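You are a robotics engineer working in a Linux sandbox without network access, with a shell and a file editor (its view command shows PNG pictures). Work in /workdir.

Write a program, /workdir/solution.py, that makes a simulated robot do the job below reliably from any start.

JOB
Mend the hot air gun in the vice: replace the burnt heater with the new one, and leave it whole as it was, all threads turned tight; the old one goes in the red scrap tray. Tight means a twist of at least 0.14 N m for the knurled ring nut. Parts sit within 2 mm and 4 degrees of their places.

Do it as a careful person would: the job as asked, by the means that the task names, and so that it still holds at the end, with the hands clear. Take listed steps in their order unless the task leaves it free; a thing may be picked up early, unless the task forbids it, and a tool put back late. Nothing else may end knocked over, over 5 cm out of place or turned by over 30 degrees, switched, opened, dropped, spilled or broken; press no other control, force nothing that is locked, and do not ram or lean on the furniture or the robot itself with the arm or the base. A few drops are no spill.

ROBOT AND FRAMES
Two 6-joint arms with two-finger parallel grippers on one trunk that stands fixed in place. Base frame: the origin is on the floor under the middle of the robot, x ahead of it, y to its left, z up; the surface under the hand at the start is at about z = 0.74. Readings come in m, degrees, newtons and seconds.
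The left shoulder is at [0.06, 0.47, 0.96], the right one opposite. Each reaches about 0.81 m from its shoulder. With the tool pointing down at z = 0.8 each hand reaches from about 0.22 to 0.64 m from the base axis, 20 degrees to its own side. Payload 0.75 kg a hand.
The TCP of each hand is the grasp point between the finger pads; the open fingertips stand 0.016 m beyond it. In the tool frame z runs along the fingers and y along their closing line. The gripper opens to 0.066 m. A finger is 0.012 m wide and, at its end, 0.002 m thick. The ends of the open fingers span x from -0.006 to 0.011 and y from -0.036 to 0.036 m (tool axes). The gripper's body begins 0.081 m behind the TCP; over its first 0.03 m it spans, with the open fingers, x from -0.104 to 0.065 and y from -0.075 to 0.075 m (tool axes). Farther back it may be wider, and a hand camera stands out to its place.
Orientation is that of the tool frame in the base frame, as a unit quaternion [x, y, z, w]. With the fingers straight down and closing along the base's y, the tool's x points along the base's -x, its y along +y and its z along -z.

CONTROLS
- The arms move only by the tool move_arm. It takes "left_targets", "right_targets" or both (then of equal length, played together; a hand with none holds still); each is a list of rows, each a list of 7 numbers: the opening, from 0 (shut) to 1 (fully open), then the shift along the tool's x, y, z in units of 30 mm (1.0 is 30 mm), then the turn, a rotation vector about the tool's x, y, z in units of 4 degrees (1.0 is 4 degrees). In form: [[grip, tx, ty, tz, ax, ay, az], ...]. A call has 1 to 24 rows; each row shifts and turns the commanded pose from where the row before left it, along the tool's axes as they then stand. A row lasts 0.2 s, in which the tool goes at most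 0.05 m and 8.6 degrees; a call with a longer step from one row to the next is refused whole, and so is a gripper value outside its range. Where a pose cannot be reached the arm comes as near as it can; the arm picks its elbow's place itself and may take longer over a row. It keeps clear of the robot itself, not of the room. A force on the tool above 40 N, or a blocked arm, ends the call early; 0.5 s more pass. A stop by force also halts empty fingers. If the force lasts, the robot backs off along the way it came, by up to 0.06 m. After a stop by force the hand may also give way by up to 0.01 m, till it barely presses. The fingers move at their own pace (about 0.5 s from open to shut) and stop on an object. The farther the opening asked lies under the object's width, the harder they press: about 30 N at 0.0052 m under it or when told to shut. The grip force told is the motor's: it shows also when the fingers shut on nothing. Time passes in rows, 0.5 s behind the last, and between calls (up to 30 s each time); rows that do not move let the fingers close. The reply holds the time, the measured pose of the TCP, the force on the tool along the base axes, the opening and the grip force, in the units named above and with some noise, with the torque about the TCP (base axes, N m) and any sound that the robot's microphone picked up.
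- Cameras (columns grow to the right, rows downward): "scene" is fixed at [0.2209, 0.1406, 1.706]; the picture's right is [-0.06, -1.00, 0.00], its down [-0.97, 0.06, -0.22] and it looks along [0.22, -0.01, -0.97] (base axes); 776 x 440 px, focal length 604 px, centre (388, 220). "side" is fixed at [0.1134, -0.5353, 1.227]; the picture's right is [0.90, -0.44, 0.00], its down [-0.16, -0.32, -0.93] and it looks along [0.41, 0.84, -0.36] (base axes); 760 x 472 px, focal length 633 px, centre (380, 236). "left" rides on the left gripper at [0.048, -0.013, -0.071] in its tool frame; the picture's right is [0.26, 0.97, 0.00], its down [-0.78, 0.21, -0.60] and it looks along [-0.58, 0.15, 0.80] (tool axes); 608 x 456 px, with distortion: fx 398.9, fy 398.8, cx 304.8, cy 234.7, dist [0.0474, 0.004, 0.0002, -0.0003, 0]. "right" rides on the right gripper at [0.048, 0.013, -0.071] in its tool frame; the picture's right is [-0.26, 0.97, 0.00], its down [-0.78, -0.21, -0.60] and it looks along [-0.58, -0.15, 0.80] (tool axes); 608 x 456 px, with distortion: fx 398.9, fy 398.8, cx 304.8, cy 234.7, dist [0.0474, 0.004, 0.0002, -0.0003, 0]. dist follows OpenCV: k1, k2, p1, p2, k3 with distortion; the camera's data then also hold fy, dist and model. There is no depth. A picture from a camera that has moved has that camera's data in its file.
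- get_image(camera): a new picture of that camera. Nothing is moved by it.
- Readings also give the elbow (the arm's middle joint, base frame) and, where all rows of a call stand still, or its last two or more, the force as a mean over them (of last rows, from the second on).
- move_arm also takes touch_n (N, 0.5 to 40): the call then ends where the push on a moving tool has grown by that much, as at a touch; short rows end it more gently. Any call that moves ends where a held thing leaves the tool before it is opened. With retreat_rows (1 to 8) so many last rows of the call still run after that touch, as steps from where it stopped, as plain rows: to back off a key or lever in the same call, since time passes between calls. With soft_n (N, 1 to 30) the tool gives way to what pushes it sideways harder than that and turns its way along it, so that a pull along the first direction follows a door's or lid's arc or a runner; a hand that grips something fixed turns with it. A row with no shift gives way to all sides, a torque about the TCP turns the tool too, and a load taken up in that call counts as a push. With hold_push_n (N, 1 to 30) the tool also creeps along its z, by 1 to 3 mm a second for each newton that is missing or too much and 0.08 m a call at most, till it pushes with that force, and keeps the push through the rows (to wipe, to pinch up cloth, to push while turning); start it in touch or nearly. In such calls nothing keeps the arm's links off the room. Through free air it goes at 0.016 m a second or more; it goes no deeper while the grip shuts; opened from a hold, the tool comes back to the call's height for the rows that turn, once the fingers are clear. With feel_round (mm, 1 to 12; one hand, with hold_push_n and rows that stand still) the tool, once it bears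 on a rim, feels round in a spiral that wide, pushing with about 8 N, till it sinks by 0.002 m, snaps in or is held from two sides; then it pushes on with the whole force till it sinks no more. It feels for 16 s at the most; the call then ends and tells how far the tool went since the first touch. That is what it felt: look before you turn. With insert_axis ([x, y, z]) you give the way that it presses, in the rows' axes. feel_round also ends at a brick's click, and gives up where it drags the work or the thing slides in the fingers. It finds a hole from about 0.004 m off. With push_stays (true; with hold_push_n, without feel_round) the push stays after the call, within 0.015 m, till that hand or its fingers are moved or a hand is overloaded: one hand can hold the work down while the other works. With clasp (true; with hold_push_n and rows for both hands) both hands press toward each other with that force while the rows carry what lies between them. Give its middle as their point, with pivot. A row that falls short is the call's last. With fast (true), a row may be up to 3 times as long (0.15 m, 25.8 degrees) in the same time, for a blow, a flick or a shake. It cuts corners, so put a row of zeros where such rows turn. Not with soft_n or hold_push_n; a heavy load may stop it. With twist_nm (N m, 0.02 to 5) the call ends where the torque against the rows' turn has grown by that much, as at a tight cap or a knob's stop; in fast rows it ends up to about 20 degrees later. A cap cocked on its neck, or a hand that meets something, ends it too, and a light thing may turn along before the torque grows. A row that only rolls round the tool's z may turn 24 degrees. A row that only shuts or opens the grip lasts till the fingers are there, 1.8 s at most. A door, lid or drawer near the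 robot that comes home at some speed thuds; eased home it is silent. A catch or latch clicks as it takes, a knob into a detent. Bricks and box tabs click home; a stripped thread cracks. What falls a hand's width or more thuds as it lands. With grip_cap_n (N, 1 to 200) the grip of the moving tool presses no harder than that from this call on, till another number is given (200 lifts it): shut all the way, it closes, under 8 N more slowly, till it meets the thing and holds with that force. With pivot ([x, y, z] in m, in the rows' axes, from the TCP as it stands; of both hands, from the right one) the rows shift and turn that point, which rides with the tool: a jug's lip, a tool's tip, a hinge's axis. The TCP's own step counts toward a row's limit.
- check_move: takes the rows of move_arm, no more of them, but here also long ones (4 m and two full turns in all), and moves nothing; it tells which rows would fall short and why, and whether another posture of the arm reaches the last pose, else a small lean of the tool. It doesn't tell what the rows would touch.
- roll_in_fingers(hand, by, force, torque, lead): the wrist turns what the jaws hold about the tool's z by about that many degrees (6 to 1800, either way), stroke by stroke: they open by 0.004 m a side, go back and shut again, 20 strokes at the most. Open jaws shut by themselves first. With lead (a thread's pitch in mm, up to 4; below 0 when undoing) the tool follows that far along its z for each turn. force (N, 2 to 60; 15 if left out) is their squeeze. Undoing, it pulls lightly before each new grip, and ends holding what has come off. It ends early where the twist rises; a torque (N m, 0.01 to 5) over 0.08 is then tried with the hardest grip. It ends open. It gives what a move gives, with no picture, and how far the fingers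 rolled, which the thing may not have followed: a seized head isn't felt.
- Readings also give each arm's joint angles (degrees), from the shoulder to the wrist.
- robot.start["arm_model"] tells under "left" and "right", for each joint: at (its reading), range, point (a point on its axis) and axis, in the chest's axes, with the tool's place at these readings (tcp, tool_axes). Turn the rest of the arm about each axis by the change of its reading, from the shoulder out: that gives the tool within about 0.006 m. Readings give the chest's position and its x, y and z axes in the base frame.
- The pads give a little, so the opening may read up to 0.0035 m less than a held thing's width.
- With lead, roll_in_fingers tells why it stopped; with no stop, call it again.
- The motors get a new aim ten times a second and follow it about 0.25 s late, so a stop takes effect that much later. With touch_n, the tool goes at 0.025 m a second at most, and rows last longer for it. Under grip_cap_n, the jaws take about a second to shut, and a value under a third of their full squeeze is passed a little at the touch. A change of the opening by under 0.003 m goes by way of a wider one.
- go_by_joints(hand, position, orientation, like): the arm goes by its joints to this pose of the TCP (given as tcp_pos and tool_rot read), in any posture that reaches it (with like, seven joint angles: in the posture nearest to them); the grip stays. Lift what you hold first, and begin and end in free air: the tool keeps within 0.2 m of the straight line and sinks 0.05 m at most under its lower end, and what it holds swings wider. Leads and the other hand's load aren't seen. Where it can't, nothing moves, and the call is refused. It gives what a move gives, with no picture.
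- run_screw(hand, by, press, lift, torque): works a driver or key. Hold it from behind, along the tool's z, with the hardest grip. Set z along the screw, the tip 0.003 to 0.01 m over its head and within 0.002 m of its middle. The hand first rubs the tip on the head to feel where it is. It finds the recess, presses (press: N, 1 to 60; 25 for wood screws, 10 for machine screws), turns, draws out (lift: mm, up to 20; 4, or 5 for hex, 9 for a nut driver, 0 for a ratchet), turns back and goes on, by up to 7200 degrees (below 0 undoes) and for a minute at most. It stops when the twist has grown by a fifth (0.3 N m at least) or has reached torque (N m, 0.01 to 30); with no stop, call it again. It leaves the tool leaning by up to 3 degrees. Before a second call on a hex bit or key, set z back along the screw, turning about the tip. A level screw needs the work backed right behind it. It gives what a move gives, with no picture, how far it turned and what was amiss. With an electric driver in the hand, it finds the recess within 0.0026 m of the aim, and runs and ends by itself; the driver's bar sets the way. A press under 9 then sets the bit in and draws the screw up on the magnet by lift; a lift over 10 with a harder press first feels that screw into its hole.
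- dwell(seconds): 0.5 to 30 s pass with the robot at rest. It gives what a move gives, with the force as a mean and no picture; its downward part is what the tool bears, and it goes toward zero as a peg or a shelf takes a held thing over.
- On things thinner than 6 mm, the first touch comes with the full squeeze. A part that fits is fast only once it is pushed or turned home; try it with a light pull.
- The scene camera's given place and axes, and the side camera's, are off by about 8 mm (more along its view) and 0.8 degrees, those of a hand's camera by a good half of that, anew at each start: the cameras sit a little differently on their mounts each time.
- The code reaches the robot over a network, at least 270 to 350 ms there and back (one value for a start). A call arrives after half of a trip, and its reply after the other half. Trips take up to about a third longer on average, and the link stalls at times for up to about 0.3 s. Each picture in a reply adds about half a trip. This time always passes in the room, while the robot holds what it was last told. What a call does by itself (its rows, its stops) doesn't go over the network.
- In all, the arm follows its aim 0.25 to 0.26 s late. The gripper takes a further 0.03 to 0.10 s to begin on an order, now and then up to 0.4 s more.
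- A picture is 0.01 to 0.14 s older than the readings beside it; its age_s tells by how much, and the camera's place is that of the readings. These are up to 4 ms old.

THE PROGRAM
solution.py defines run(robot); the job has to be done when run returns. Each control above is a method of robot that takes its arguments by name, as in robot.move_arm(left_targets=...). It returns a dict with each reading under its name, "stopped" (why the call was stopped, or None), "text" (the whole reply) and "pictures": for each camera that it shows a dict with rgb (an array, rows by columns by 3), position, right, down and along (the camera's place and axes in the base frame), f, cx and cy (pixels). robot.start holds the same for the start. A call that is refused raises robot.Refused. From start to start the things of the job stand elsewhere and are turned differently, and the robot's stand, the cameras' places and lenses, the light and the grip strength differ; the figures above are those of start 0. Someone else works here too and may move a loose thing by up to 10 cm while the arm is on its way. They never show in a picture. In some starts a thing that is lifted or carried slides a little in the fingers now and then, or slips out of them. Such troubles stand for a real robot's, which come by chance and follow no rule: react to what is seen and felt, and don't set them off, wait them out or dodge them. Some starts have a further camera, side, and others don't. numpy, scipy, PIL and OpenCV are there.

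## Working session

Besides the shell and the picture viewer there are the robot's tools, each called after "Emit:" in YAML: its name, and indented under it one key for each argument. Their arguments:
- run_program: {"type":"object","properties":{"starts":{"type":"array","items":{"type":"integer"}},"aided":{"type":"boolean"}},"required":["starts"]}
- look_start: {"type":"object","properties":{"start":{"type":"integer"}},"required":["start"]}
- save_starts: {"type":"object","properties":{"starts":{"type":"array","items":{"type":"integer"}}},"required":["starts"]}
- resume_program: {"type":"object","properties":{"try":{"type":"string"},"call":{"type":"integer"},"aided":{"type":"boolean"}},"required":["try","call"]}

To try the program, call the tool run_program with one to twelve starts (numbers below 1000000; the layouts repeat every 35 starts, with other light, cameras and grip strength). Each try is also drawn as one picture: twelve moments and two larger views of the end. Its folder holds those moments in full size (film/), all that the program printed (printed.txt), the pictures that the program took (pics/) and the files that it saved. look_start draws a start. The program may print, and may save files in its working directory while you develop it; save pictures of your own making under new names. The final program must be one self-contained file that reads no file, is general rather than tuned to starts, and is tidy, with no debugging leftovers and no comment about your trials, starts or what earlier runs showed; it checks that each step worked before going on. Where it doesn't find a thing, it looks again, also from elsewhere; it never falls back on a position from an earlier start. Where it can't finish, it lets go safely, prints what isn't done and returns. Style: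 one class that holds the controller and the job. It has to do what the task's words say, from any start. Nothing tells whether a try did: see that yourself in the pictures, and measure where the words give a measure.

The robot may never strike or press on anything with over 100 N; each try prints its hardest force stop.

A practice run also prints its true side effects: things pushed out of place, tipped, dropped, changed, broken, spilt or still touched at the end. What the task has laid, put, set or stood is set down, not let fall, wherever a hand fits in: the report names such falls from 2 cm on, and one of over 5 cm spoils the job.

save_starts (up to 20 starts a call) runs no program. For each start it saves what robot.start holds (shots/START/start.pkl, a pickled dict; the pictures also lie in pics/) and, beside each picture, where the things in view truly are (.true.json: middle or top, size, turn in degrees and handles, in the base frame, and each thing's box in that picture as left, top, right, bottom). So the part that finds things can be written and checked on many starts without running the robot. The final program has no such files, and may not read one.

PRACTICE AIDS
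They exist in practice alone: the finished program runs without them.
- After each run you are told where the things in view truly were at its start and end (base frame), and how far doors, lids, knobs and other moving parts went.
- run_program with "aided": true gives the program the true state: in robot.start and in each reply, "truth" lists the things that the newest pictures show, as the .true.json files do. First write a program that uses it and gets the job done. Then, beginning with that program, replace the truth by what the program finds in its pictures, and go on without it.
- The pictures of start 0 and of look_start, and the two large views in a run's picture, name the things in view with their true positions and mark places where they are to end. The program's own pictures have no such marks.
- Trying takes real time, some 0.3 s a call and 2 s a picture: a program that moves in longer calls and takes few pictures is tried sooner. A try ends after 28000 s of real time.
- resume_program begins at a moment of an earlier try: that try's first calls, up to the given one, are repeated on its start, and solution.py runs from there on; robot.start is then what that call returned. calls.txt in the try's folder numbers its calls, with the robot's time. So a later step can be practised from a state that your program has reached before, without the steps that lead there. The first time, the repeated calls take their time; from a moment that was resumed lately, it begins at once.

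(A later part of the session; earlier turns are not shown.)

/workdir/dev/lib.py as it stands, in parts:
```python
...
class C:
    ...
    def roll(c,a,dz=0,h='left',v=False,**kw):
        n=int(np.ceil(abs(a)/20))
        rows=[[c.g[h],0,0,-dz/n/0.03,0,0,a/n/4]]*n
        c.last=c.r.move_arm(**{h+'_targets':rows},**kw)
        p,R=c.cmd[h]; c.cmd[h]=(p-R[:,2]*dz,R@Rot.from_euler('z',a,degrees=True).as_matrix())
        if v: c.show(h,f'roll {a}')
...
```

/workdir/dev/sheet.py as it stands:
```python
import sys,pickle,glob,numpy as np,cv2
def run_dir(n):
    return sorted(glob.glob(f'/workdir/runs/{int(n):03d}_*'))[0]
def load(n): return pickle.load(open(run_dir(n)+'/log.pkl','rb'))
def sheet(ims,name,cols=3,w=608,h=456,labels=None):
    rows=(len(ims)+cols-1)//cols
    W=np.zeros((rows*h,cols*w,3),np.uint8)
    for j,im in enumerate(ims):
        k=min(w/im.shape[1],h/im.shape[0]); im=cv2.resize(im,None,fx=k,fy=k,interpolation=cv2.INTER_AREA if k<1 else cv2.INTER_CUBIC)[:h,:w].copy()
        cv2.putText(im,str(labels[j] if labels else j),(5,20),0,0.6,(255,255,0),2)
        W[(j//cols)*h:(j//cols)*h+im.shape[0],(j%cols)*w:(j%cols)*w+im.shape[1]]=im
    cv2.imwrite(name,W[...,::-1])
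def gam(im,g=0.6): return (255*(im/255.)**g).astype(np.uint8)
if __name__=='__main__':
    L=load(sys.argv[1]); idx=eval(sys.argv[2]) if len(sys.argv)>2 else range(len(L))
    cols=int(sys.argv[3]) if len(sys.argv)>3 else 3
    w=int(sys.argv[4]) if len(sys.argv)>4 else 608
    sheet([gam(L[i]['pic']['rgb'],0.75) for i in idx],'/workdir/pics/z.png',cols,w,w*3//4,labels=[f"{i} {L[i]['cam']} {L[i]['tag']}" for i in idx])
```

Emit:
resume_program:
  try: "008_start0"
  call: 152
  aided: true

```text
start 0: the program ran to its end; ended at 255 s after 46 calls; force stops 0; side effects: none; picture: runs/009_start0/film.png
truly, at the start (base frame, m): steel heater tube middle [0.455, 0.105, 0.891], turned -90.0 degrees; new heater middle [0.421, -0.043, 0.782], turned -74.0 degrees; knurled ring nut middle [0.455, 0.105, 0.85], turned -90.0 degrees; scrap top [0.465, 0.275, 0.744], turned -87.0 degrees; earpiece middle [0.373, -0.163, 0.754], turned -95.0 degrees; heater stand middle [0.421, -0.043, 0.753], turned -74.0 degrees; red scrap tray middle [0.465, 0.275, 0.754], turned -87.0 degrees; wide camera middle [0.433, -0.163, 0.755], turned -98.0 degrees; main camera middle [0.373, -0.225, 0.755], turned -84.0 degrees; main board middle [0.433, -0.221, 0.754], turned -87.0 degrees; front camera middle [0.373, -0.283, 0.754], turned -86.0 degrees; small parts board middle [0.445, -0.225, 0.746], turned -90.0 degrees; main board cover middle [0.505, -0.195, 0.752], turned -93.0 degrees; copper shield can middle [0.433, -0.283, 0.752], turned -94.0 degrees; vibration motor middle [0.505, -0.275, 0.754], turned -90.0 degrees
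truly, at the end (base frame, m): steel heater tube middle [0.321, 0.149, 0.783], turned 32.0 degrees; new heater middle [0.421, -0.043, 0.782], turned -74.0 degrees; knurled ring nut middle [0.343, 0.239, 0.747], turned -27.0 degrees; burnt heater middle [0.466, 0.274, 0.777], turned -93.0 degrees; scrap top [0.465, 0.275, 0.744], turned -87.0 degrees; earpiece middle [0.373, -0.163, 0.754], turned -95.0 degrees; heater stand middle [0.421, -0.043, 0.753], turned -74.0 degrees; main camera middle [0.373, -0.225, 0.755], turned -84.0 degrees; small parts board middle [0.445, -0.225, 0.746], turned -90.0 degrees; main board cover middle [0.505, -0.195, 0.752], turned -93.0 degrees; red scrap tray middle [0.465, 0.275, 0.754], turned -87.0 degrees; vibration motor middle [0.505, -0.275, 0.754], turned -90.0 degrees; hot air gun leaflet middle [0.703, 0.036, 0.873], turned -101.0 degrees; empty phone frame middle [0.465, -0.45, 0.754], turned -90.0 degrees
move left [0.4543 0.1027 0.975 ] err [  1.    0.4 -17.2] [ 0.46  0.46 -0.23] None 202.6 [-1.9, 2.0, -4.3] [-0.11, -0.15, 0.03] 0.0163 22.5
settle right [0.425 0.03  0.875] 1 [0.7 0.5 0.2] [ 0.1   0.17 -0.13] [49.9, 35.1, 0.0, 92.0, 95.1, 12.3, -103.8]
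burnt heater [0.456, 0.103, 0.94] y-90 t3 [0.907, 0.974]
burnt heater [0.458, 0.101, 0.941] y-31 t3 [0.907, 0.975]
burnt heater [0.458, 0.105, 0.946] y-150 t5 [0.911, 0.98]
settle left [0.465 0.275 0.825] 3 [-2.3  0.9 -1.7] [0.34 0.57 0.11] [25.7, 29.8, 0.0, 94.1, 0.0, 56.8, 25.8]
burnt heater [0.462, 0.276, 0.804] y-93 t3 [0.77, 0.838]
move left [0.4608 0.2771 0.7973] err [ 7.  -4.3  4.5] [-1.14 -1.26 -0.01] None 224.1 [2.3, -0.6, 3.2] [0.07, 0.22, 0.02] 0.0163 22.4
burnt heater [0.467, 0.272, 0.782] y-93 t3 [0.748, 0.815]
burnt heater [0.466, 0.274, 0.777] y-93 t0 [0.744, 0.81]
settle left [0.445 0.105 0.9  ] 2 [ 0.6 -0.5 -0.3] [-0.11  0.   -0.23] [43.4, 39.4, 0.0, 61.1, 0.1, 79.6, 43.2]
settle left [0.475 0.105 0.875] 3 [-1.3  1.4 -9.9] [0.59 0.78 0.18] [39.0, 55.6, 0.0, 38.0, 6.4, 95.1, 39.3]
settle left [0.455 0.09  0.875] 3 [-1.5  0.5  1.4] [ 0.   0.  -0.1] [44.0, 44.4, 0.0, 56.6, 0.0, 79.1, -16.2]
settle left [0.39 0.15 0.87] 3 [0.6 0.  2.6] [-0.03 -0.28  0.01] [44.7, 19.0, 0.0, 103.1, -2.0, 42.9, 6.0]
```

```bash
cd /workdir; python3 -c "
import sys; sys.path.insert(0,'dev')
from sheet import *
L=load(9)
ims=[gam(L[i]['pic']['rgb'],0.75) for i in range(len(L))]
sheet([ims[0][60:400,100:553],ims[1][60:400,100:553],ims[2][60:400,100:553],ims[5],ims[6][0:228,150:454],ims[7][20:248,150:454]],'pics/z.png',3)
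"
```

```text
(no output)
```

View /workdir/pics/z.png

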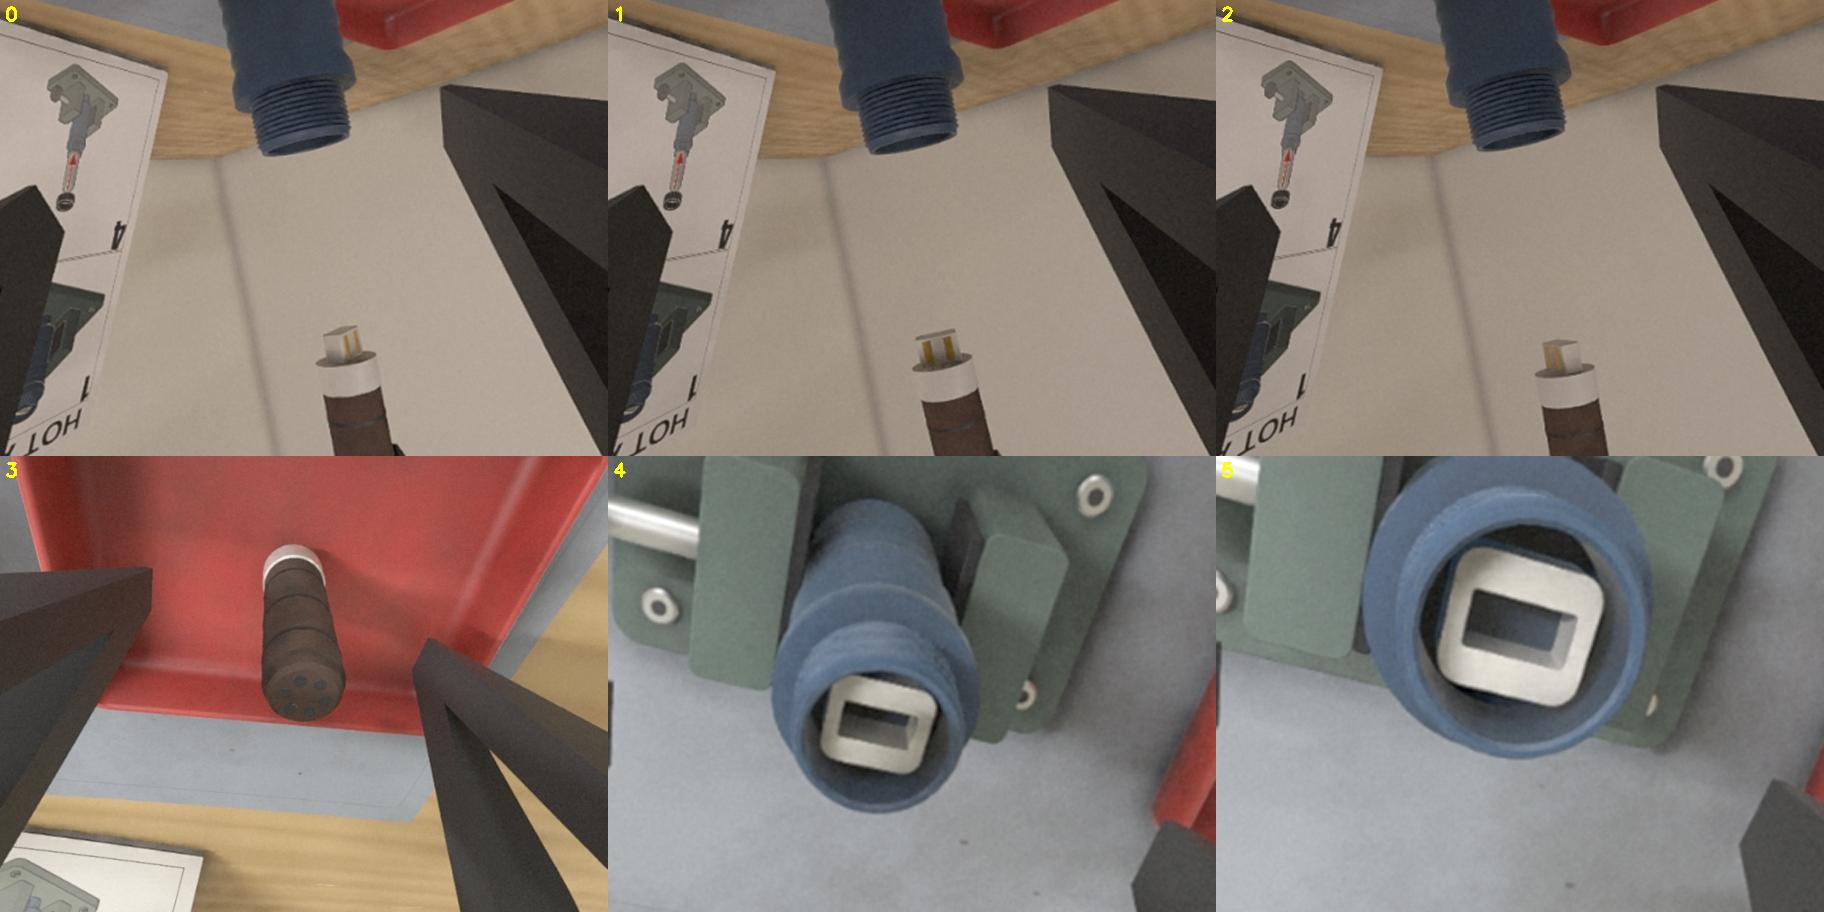

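```bash
cd /workdir; python3 -c "
import sys; sys.path.insert(0,'dev')
from sheet import *
from scipy.spatial.transform import Rotation as Rot
np.set_printoptions(suppress=True,precision=4)
ims=[]
for i in range(12):
    s=pickle.load(open(f'shots/{i}/start.pkl','rb'))
    p=s['pictures']['left']; R=Rot.from_quat(s['left_tool_rot']).as_matrix()
    print(i,R.T@(p['position']-s['left_tcp_pos']),R.T@p['along'],R.T@p['right'],p['f'],p['fy'],p['cx'],p['cy'],p['dist'][:2],p['rgb'].shape)
    ims.append(gam(p['rgb'],0.75))
sheet(ims,'pics/z.png',4,456,342)
"
```

```text
0 [ 0.0477 -0.0121 -0.0711] [-0.5761  0.153   0.8028] [0.2579 0.9662 0.0009] 398.9 398.8 304.8 234.7 [0.0474 0.004 ] (456, 608, 3)
1 [ 0.0478 -0.0122 -0.0711] [-0.5759  0.1525  0.8031] [ 0.2558  0.9667 -0.0003] 398.9 398.8 304.8 234.7 [0.0474 0.004 ] (456, 608, 3)
2 [ 0.0486 -0.0127 -0.071 ] [-0.5762  0.1517  0.8031] [0.2554 0.9668 0.0007] 398.9 398.8 304.8 234.7 [0.0474 0.004 ] (456, 608, 3)
3 [ 0.0474 -0.0133 -0.0709] [-0.5768  0.1535  0.8023] [ 0.2565  0.9666 -0.0005] 398.9 398.8 304.8 234.7 [0.0474 0.004 ] (456, 608, 3)
4 [ 0.0488 -0.0123 -0.0711] [-0.577   0.1525  0.8023] [ 0.2552  0.9669 -0.0003] 398.9 398.8 304.8 234.7 [0.0474 0.004 ] (456, 608, 3)
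5 [ 0.0486 -0.0131 -0.0711] [-0.5779  0.15    0.8022] [0.2535 0.9673 0.0018] 398.9 398.8 304.8 234.7 [0.0474 0.004 ] (456, 608, 3)
6 [ 0.0477 -0.013  -0.071 ] [-0.5759  0.153   0.8031] [ 0.2555  0.9669 -0.001 ] 398.9 398.8 304.8 234.7 [0.0474 0.004 ] (456, 608, 3)
7 [ 0.0475 -0.0124 -0.0707] [-0.5792  0.1537  0.8006] [ 0.256   0.9667 -0.0005] 398.9 398.8 304.8 234.7 [0.0474 0.004 ] (456, 608, 3)
8 [ 0.0492 -0.0121 -0.0712] [-0.5753  0.1524  0.8037] [ 0.2559  0.9667 -0.0002] 398.9 398.8 304.8 234.7 [0.0474 0.004 ] (456, 608, 3)
9 [ 0.0479 -0.012  -0.0707] [-0.5779  0.1519  0.8019] [0.2553 0.9669 0.0007] 398.9 398.8 304.8 234.7 [0.0474 0.004 ] (456, 608, 3)
10 [ 0.0474 -0.0128 -0.071 ] [-0.5766  0.1525  0.8026] [ 0.2546  0.967  -0.0009] 398.9 398.8 304.8 234.7 [0.0474 0.004 ] (456, 608, 3)
11 [ 0.0486 -0.0124 -0.0711] [-0.5768  0.1533  0.8023] [0.2569 0.9664 0.    ] 398.9 398.8 304.8 234.7 [0.0474 0.004 ] (456, 608, 3)
```

View /workdir/pics/z.png

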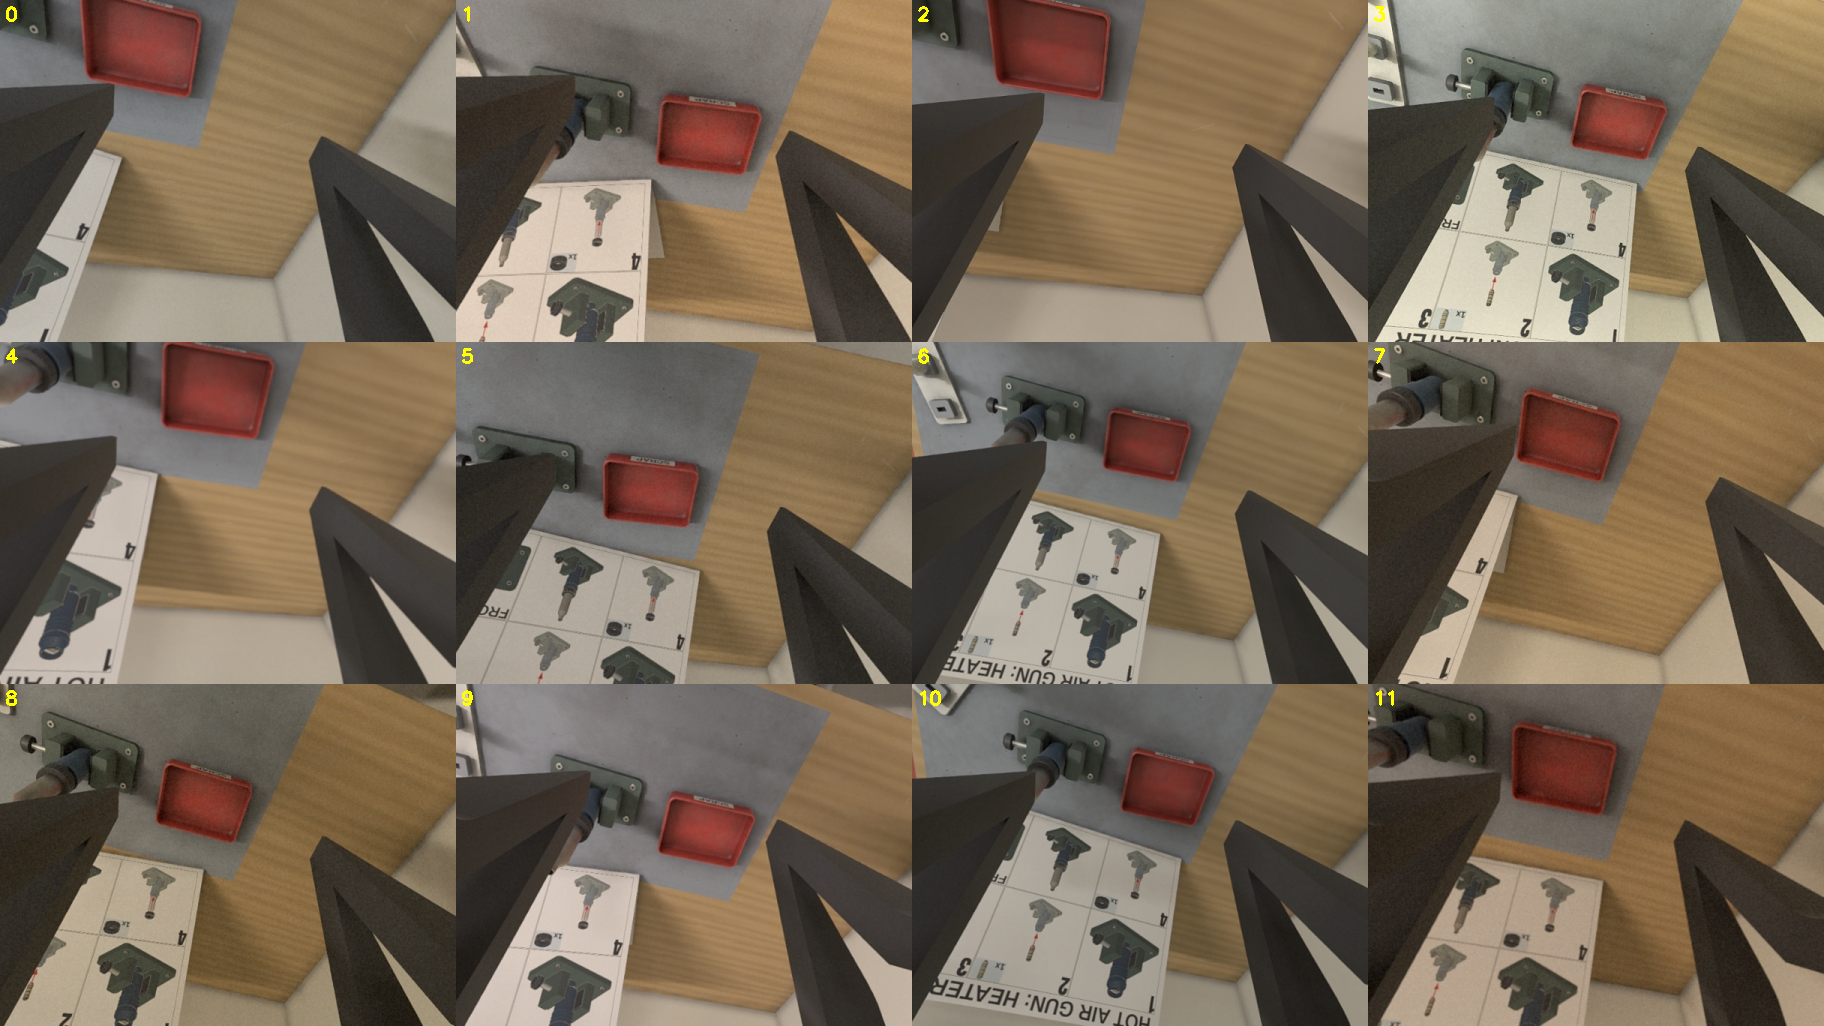

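```bash
cd /workdir; cat > dev/rect.py <<'E'
import sys; sys.path.insert(0,'/workdir/dev')
from sheet import *
def proj(p,X):
    R=np.c_[p['right'],p['down'],p['along']]; c=(X-p['position'])@R
    x,y=c[...,0]/c[...,2],c[...,1]/c[...,2]
    if 'dist' in p:
        r2=x*x+y*y; k=1+p['dist'][0]*r2+p['dist'][1]*r2*r2; x,y=x*k,y*k
    return np.stack([x*p['f']+p['cx'],y*p.get('fy',p['f'])+p['cy']],-1)
def rect(p,o,u,v,n=600,mm=0.3):
    a,b=np.meshgrid((np.arange(n)-n/2)*mm/1000,(np.arange(n)-n/2)*mm/1000)
    X=np.array(o)+a[...,None]*np.array(u)-b[...,None]*np.array(v)
    m=proj(p,X).astype(np.float32)
    im=gam(cv2.remap(p['rgb'],m[...,0],m[...,1],cv2.INTER_CUBIC),0.6)
    for k in range(-20,21):
        q=int(n/2+k*10/mm)
        ov=im.copy(); cv2.line(ov,(q,0),(q,n),(255,255,0),1); cv2.line(ov,(0,q),(n,q),(255,255,0),1)
        im=cv2.addWeighted(ov,0.6 if k%5==0 else 0.2,im,0.4 if k%5==0 else 0.8,0)
    return im
if __name__=='__main__':
    L4=load(4);L9=load(9);L7=load(7);L8=load(8)
    g=np.array([0.455,0.105,0])
    ims=[rect(L4[1]['pic'],g+[0,0,0.75],[0,-1,0],[1,0,0]),
         rect(L4[11]['pic'],g+[-0.022,0,0.78],[0,-1,0],[0,0,1]),
         rect(L7[1]['pic'],g+[0,0,0.86],[0.93,-0.37,0],[0,0,1]),
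         rect(L4[24]['pic'],[0.421,-0.043,0.746],[np.cos(-1.29),np.sin(-1.29),0],[np.cos(.279),np.sin(.279),0]),
         rect(L4[21]['pic'],[0.421,-0.043,0.78],[0.766,-0.643,0],[0,0,1],mm=0.15),
         rect(L8[9]['pic'],g+[0,0,0.86],[0.93,-0.37,0],[0,0,1],mm=0.2)]
    sheet(ims,'/workdir/pics/z.png',3,600,600)
    from scipy.spatial.transform import Rotation as Rot
    for l in L4[:12:2]:
        p=l['pic']; s=l['last']; R=Rot.from_quat(s['left_tool_rot']).as_matrix()
        print(np.round(R.T@(p['position']-s['left_tcp_pos']),4),np.round(R.T@p['along'],4),p['age_s'])
E
python3 dev/rect.py
```

```text
[ 0.0479 -0.0122 -0.0709] [-0.5778  0.1538  0.8015] 0.029
[ 0.0478 -0.012  -0.0708] [-0.577   0.1544  0.802 ] 0.04
[ 0.0485 -0.0119 -0.071 ] [-0.5769  0.1537  0.8023] 0.032
[ 0.0479 -0.0122 -0.0709] [-0.5767  0.1522  0.8027] 0.051
[ 0.0482 -0.0121 -0.0712] [-0.5776  0.1527  0.8019] 0.051
[ 0.0482 -0.012  -0.0709] [-0.5772  0.1544  0.802 ] 0.043
```

View /workdir/pics/z.png

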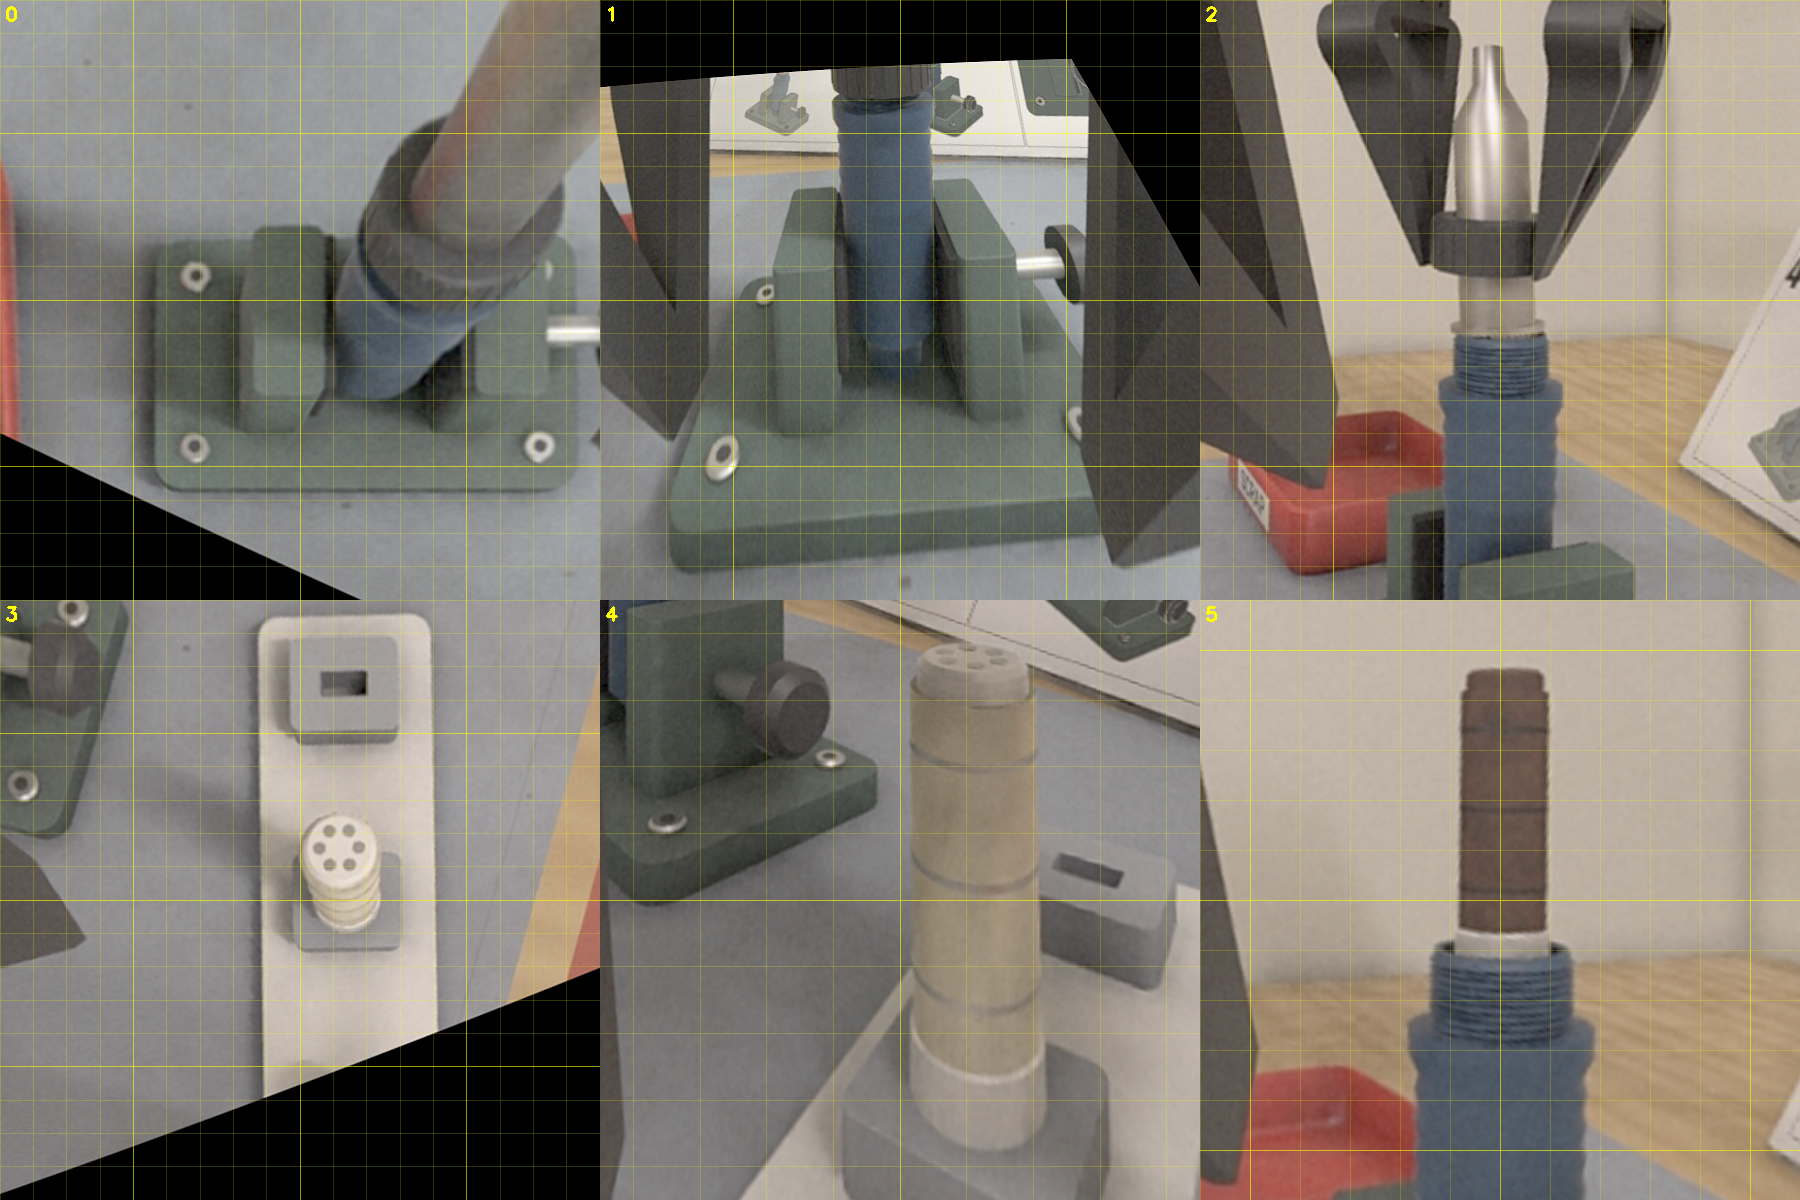

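```bash
cd /workdir; cat > dev/vis.py <<'E'
from types import SimpleNamespace as Record

import cv2
import numpy as np
from scipy.spatial.transform import Rotation


def pose(position=(0, 0, 0), rotation=None):
    T = np.eye(4)
    T[:3, 3] = position
    if rotation is not None:
        T[:3, :3] = rotation
    return T


def turn(axes, degrees):
    return Rotation.from_euler(axes, degrees, degrees=True).as_matrix()


def step(v):
    """Pose from a shift and a rotation vector."""
    return pose(v[:3], Rotation.from_rotvec(v[3:6]).as_matrix())


def unstep(T):
    return np.r_[T[:3, 3], Rotation.from_matrix(T[:3, :3]).as_rotvec()]


def inv(T):
    return pose(-T[:3, :3].T @ T[:3, 3], T[:3, :3].T)


def apply(T, points):
    return np.asarray(points) @ T[:3, :3].T + T[:3, 3]


def unit(v):
    return v / np.maximum(np.linalg.norm(v, axis=-1, keepdims=True), 1e-12)


def loft(rings, marks=(), hide=(), solid=True):
    """Mesh through convex rings (mm). Rings in marks always show, those in hide never."""
    rings = np.asarray(rings, float) / 1000
    m, k = rings.shape[:2]
    nxt = np.roll(rings, -1, 1)
    side = unit(np.cross(nxt[1:] - rings[:-1], rings[1:] - nxt[:-1]))
    cap = unit(np.cross(rings[0], nxt[0]).sum(0))
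    normals = np.concatenate([np.tile(-cap, (1, k, 1)), side, np.tile(cap, (1, k, 1))])
    n1 = np.concatenate([normals[:-1], np.roll(side, 1, 1)]).reshape(-1, 3)
    n2 = np.concatenate([normals[1:], side]).reshape(-1, 3)
    ring = np.repeat(np.r_[np.arange(m), np.full(m - 1, -1)], k)
    convex = np.r_[(np.cross(normals[:-1], normals[1:]) * (nxt - rings)).sum(-1).ravel() < 1e-9,
                   np.ones((m - 1) * k, bool)]
    sharp = ((n1 * n2).sum(1) < 0.5) & convex | np.isin(ring, marks)
    keep = ~np.isin(ring, hide)
    blocks = []
    for i in range(m - 1 if solid else 0):
        lo, hi = rings[i, 0] @ cap, rings[i + 1, 0] @ cap
        if hi - lo > 1e-3:
            n = side[i, ::max(1, k // 20)]
            d = (n * rings[i, ::max(1, k // 20)]).sum(1)
            blocks.append(np.r_[np.c_[n, d - 4e-4], [[*cap, hi], [*-cap, -lo]]])
    return Record(a=np.concatenate([rings, rings[:-1]]).reshape(-1, 3)[keep],
                  b=np.concatenate([nxt, rings[1:]]).reshape(-1, 3)[keep],
                  n1=n1[keep], n2=n2[keep], sharp=sharp[keep], blocks=blocks)


def lathe(profile, at=(0, 0, 0), rotation=np.eye(3), sides=40, **options):
    """Turned part from (radius, height) pairs in mm."""
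    t = np.arange(sides) * 2 * np.pi / sides
    rings = [np.c_[r * np.cos(t), r * np.sin(t), np.full(sides, z)] for r, z in profile]
    return loft(np.array(rings) @ rotation.T + at, **options)


def slab(x, y, z, radius, **options):
    """Block over the given ranges in mm, its upright edges rounded."""
    outline = []
    for i, (cx, cy) in enumerate([(x[1] - radius, y[1] - radius), (x[0] + radius, y[1] - radius),
                                  (x[0] + radius, y[0] + radius), (x[1] - radius, y[0] + radius)]):
        t = (i + np.linspace(0, 1, 5 if radius > 0.5 else 2)) * np.pi / 2
        outline += list(np.c_[cx + radius * np.cos(t), cy + radius * np.sin(t)])
    return loft([np.c_[outline, np.full(len(outline), h)] for h in z], **options)


def join(*meshes):
    fields = {key: np.concatenate([getattr(m, key) for m in meshes]) for key in ("a", "b", "n1", "n2", "sharp")}
    return Record(blocks=[block for m in meshes for block in m.blocks], **fields)


def make_view(picture):
    rgb = picture["rgb"].astype(np.float32)
    smooth = cv2.GaussianBlur(rgb, (0, 0), 0.9)
    grey = smooth.mean(2)
    gain = 100 / np.percentile(grey, 80)
    tones = gain * np.dstack([grey, 1.2 * (smooth[..., 0] - smooth[..., 2]),
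                              1.8 * (smooth[..., 1] - (smooth[..., 0] + smooth[..., 2]) / 2)])
    tones[..., 1:] = cv2.GaussianBlur(tones[..., 1:], (0, 0), 0.7)
    axes = np.c_[picture["right"], picture["down"], picture["along"]]
    return Record(rgb=smooth, tones=tones.astype(np.float32), size=np.array(grey.shape[::-1]),
                  told=pose(picture["position"], Rotation.from_matrix(axes).as_matrix()),
                  f=np.array([picture["f"], picture.get("fy", picture["f"])]),
                  c=np.array([picture["cx"], picture["cy"]]), k=np.array(picture.get("dist", [0, 0]))[:2])


def project(view, points):
    """Pixels of points given in the camera's frame."""
    xy = points[..., :2] / np.maximum(points[..., 2:], 1e-3)
    r2 = np.minimum((xy ** 2).sum(-1, keepdims=True), 4)
    return xy * (1 + view.k[0] * r2 + view.k[1] * r2 ** 2) * view.f + view.c


def rays(view, pixels):
    bent = (np.asarray(pixels, float) - view.c) / view.f
    xy = bent
    for _ in range(4):
        r2 = (xy ** 2).sum(-1, keepdims=True)
        xy = bent / (1 + view.k[0] * r2 + view.k[1] * r2 ** 2)
    return np.concatenate([xy, np.ones_like(xy[..., :1])], -1)


def hidden(points, scene):
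    """Which points (camera frame) lie behind a block of the (mesh, pose) pairs."""
    out = np.zeros(len(points), bool)
    reach = 1 - 8e-4 / np.linalg.norm(points, axis=1)
    for mesh, T in scene:
        eye = inv(T)[:3, 3]
        lines = points @ T[:3, :3]
        for block in mesh.blocks:
            rate = lines @ block[:, :3].T
            t = (block[:, 3] - block[:, :3] @ eye) / np.where(abs(rate) < 1e-12, 1e-12, rate)
            enter = np.where(rate < 0, t, 0).max(1)
            leave = np.where(rate >= 0, t, np.inf).min(1)
            out |= (enter < leave) & (enter < reach)
    return out


def edge_points(view, mesh, T, scene, spacing=4.0):
    """Visible edge points of a mesh at T (camera frame), with their edges' directions."""
    to_eye = inv(T)[:3, 3] - mesh.a
    front1, front2 = (mesh.n1 * to_eye).sum(1) > 0, (mesh.n2 * to_eye).sum(1) > 0
    outline = front1 != front2
    a, b = apply(T, mesh.a), apply(T, mesh.b)
    index = np.flatnonzero((outline | front1 & mesh.sharp) & (a[:, 2] > 0.01) & (b[:, 2] > 0.01))
    length = np.minimum(np.linalg.norm(project(view, a[index]) - project(view, b[index]), axis=1), 900)
    ends = np.cumsum(length)
    marks = np.arange(spacing / 2, ends[-1] if len(ends) else 0, spacing)
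    j = np.searchsorted(ends, marks)
    edge, share = index[j], (1 - (ends[j] - marks) / length[j])[:, None]
    points = a[edge] + share * (b[edge] - a[edge])
    pixels = project(view, points)
    ok = ((pixels > 4) & (pixels < view.size - 5)).all(1)
    ok[ok] = ~hidden(points[ok], scene)
    edge, share = edge[ok], share[ok]
    return Record(at=mesh.a[edge] + share * (mesh.b[edge] - mesh.a[edge]), edge=edge, share=share,
                  along=unit(mesh.b[edge] - mesh.a[edge]), outline=outline[edge])


def edge_normals(view, marks, T):
    points = apply(T, marks.at)
    pixels = project(view, points)
    tangent = unit(project(view, points + 1e-4 * marks.along @ T[:3, :3].T) - pixels)
    return pixels, tangent[:, ::-1] * [1, -1]


def edge_offers(view, pixels, normals, reach, count=4):
    """The strongest steps in tone along each normal: their offsets and how clear they are."""
    offsets = np.arange(-reach - 2, reach + 3)
    profile = 0
    for side in (-1.3, 0, 1.3):
        grid = (pixels + side * normals[:, ::-1] * [1, -1])[:, None] + offsets[:, None] * normals[:, None]
        profile = profile + cv2.remap(view.tones, grid.astype(np.float32), None, cv2.INTER_LINEAR,
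                                      borderMode=cv2.BORDER_REPLICATE) / 3
    slope = np.linalg.norm(profile[:, 2:] - profile[:, :-2], axis=2) / 2
    low, mid, high = slope[:, :-2], slope[:, 1:-1], slope[:, 2:]
    where = offsets[2:-2] + 0.5 * (high - low) / np.maximum(2 * mid - low - high, 1e-6)
    level = mid / (0.012 * profile[:, 2:-2, 0] + 0.9)
    clear = np.where((mid > low) & (mid >= high), level ** 3 / (1 + level ** 3) * (1 + 0.15 * np.log1p(level)), 0)
    best = np.argsort(-clear, axis=1)[:, :count]
    return np.take_along_axis(where, best, 1).clip(-99, 99), np.take_along_axis(clear, best, 1)


def choose_edges(where, clear, width):
    """Soft choice among the offers: an offset and a weight for each point."""
    weight = clear * np.exp(-0.5 * (where / width) ** 2)
    total = weight.sum(1)
    return (weight * where).sum(1) / (total + 1e-9), total / (total + 0.25)


def edge_rates(view, marks, T, normals):
    """Pixels along the normals for each unit of a step of the body in its own frame."""
    points = apply(T, marks.at)
    pixels = project(view, points)
    g = np.stack([((project(view, points + 1e-5 * T[:3, i]) - pixels) * normals).sum(1) / 1e-5 for i in range(3)], 1)
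    return np.c_[g, np.cross(marks.at, g)]
E
cat > dev/models.py <<'E'
from vis import *
G0=dict(bx=37,by0=-63,by1=63,bz=10,br=8,sx=26,sy0=-51.5,sy1=51.5,sr=4.2,sh=0.6,si=2.0,sz=1.8,
 jx=25,ja0=19,ja1=35,jb0=-37,jb1=-19,jz=58,jr=3,kz=40,kr=12,k0=56,k1=66,rr=3.5,
 hr=16,h0=18,hr0=15,cr=18,c0=88,c1=94,nr=14,n1=110,ni=11.6,skz=106.5,skx=8,sky=8.5,slx=3,sly=6,
 ur=18,u0=102,u1=117,ui=11.8,
 tr=11,fr=13.5,f0=110,f1=111.5,t1=168,t2=182,zr=4.7,t3=194,zi=3.8)
Y=turn('x',90)
def vice(g):
    g=Record(**g)
    screws=[lathe([(g.sr,g.bz+g.sh-.01),(g.sr,g.bz+g.sh),(g.si,g.bz+g.sz)],(x,y,0),sides=16,marks=(1,2),hide=(0,),solid=False) for x in(-g.sx,g.sx) for y in(g.sy0,g.sy1)]
    return join(slab((-g.bx,g.bx),(g.by0,g.by1),(0,g.bz),g.br),*screws,
      slab((-g.jx,g.jx),(g.ja0,g.ja1),(g.bz,g.jz),g.jr,hide=(0,)),slab((-g.jx,g.jx),(g.jb0,g.jb1),(g.bz,g.jz),g.jr,hide=(0,)),
      lathe([(g.kr,g.k0),(g.kr,g.k1)],(0,0,g.kz),Y,sides=24),lathe([(g.rr,-g.jb0),(g.rr,g.k0)],(0,0,g.kz),Y,sides=24,hide=(0,1)),
      lathe([(g.hr0,g.h0),(g.hr,g.c0-3),(g.cr,g.c0),(g.cr,g.c1),(g.nr,g.c1+.01),(g.nr,g.skz-.5)],hide=(0,1,4,5)))
def socket(g):
    g=Record(**g)
    return join(lathe([(g.nr,g.skz-.5),(g.nr,g.n1),(g.ni,g.n1+.01)],hide=(0,),marks=(2,),solid=False),
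      slab((-g.skx,g.skx),(-g.sky,g.sky),(g.skz-.1,g.skz),3,hide=(0,)),slab((-g.slx,g.slx),(-g.sly,g.sly),(g.skz-.1,g.skz),.05,hide=(0,)))
def nut(g):
    g=Record(**g)
    return lathe([(g.ur,g.u0),(g.ur,g.u1),(g.ui,g.u1+.01)],marks=(2,))
def tube(g):
    g=Record(**g)
    return lathe([(g.fr,g.f0),(g.fr,g.f1),(g.tr,g.f1+.01),(g.tr,g.t1),(g.zr,g.t2),(g.zr,g.t3),(g.zi,g.t3+.01)],marks=(6,),hide=(2,4))
H0=dict(px=2.6,py=5.6,pz=7.5,wr=9,wz=15,er=8.7,ez=62.5,cr_=7.7,cz=66.4,oR=4.6,orr=1.3,
 ax=85,ay=25,az=6,ar=6,qx=13,qy=16,qz=15.8,qr=3,q2=60,gx=-60,gr=9,gz=26,e0=8.4)
def heater(g):
    g=Record(**g)
    holes=[lathe([(g.orr,g.cz-.01),(g.orr,g.cz)],(g.oR*np.sin(a),g.oR*np.cos(a),0),sides=10,hide=(0,),solid=False) for a in np.arange(6)*np.pi/3]
    return join(slab((-g.px,g.px),(-g.py,g.py),(0,g.pz),.05,hide=(1,)),
      lathe([(g.wr,g.pz),(g.wr,g.wz),(g.er,g.wz+.01),(g.er,g.ez),(g.cr_,g.ez+.01),(g.cr_,g.cz-.4)],marks=(1,),hide=(2,4)),*holes)
def stand(g):
    g=Record(**g)
    return join(slab((-g.ax,g.ax),(-g.ay,g.ay),(0,g.az),g.ar),
      *[slab((x-g.qx,x+g.qx),(-g.qy,g.qy),(g.az,g.qz),g.qr,marks=(0,)) for x in (0,g.q2)],
      slab((g.q2-g.slx,g.q2+g.slx),(-g.sly,g.sly),(g.qz-.1,g.qz),.05,hide=(0,)),
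      lathe([(g.gr,g.az),(g.gr,g.gz)],(g.gx,0,0),sides=24))
def draw(view,rgb,items,scene,scale=1):
    im=(255*(rgb/255.)**0.7).astype(np.uint8)
    im=cv2.resize(im,None,fx=scale,fy=scale,interpolation=cv2.INTER_CUBIC)
    for mesh,T in items:
        m=edge_points(view,mesh,T,scene)
        if not len(m.at): continue
        px,n=edge_normals(view,m,T); d,w=choose_edges(*edge_offers(view,px,n,3),1.2)
        for p,ww,dd in zip(px,w,d):
            q=np.round((p+.5)*scale-.5).astype(int)
            im[q[1]:q[1]+2,q[0]:q[0]+2]=(0,255,0) if ww>.4 and abs(dd)<1 else (255,255,0) if ww>.4 else (255,0,255)
    return im
E
cat > dev/fing0.py <<'E'
import sys; sys.path.insert(0,'/workdir/dev')
from sheet import *
from vis import *
from scipy.optimize import least_squares
np.set_printoptions(suppress=True,precision=2)
L=load(4)
v=make_view(L[13]['pic'])
al=unit(np.array([-0.5772,0.1535,0.8022])); ri=np.array([0.256,0.9667,0]); ri=unit(ri-al*(al@ri))
M=pose([0.0481,-0.0122,-0.071],np.c_[ri,np.cross(al,ri),al])
obs={(0.0659,-1):[(152,112),(151,153),(0,117),(0,400)],(0.0659,1):[(430,182),(412,215),(607,290),(460,455)],(0.033,-1):[(225,130),(222,172),(0,160),(85,455)],(0.033,1):[(367,167),(352,205),(520,295),(372,455)]}
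def res(x):
    Mi=inv(M@pose(x[10:13]/1000)); r=list(x[10:13]*0.3)
    for (g,s),o in obs.items():
        def P(p): return apply(Mi,np.array([p[0],s*(g*500+p[1]),p[2]])/1000)
        A=P([x[0],x[1],16]);B=P([x[2],x[3],16]);C=P([x[4],x[5],-24]);D=P([x[6],x[7],-24])
        r+=list(project(v,A)-o[0])+list(project(v,B)-o[1])
        r+=[400*unit(np.cross(A,C))@unit(rays(v,o[2])),400*unit(np.cross(B,D))@unit(rays(v,o[3]))]
    return np.r_[r,x[8:10]]
f=least_squares(res,[5,1,-5,0,15,10,-15,0,0,0,0,0,0]); print(f.x,f.fun)
ims=[gam(L[i]['pic']['rgb'],0.5) for i in (13,16)]
sheet(ims,'/workdir/pics/z.png',2,912,684)
E
python3 dev/fing0.py
```

```text
[ 10.18  -0.03  -0.25  -0.31   2.81  51.44 -18.3    5.78  -0.    -0.
   3.58  -0.32   2.02] [ 1.07 -0.1   0.61 -2.98 -0.9  -1.83  1.93  6.93 -1.63  0.51 -1.15 -0.57
  0.43 -6.13 -2.97  1.07  0.61 -0.88 -0.28  3.96  1.96 -1.11 -1.79 -1.62
 -3.49 13.77  3.25 -0.   -0.  ]
```

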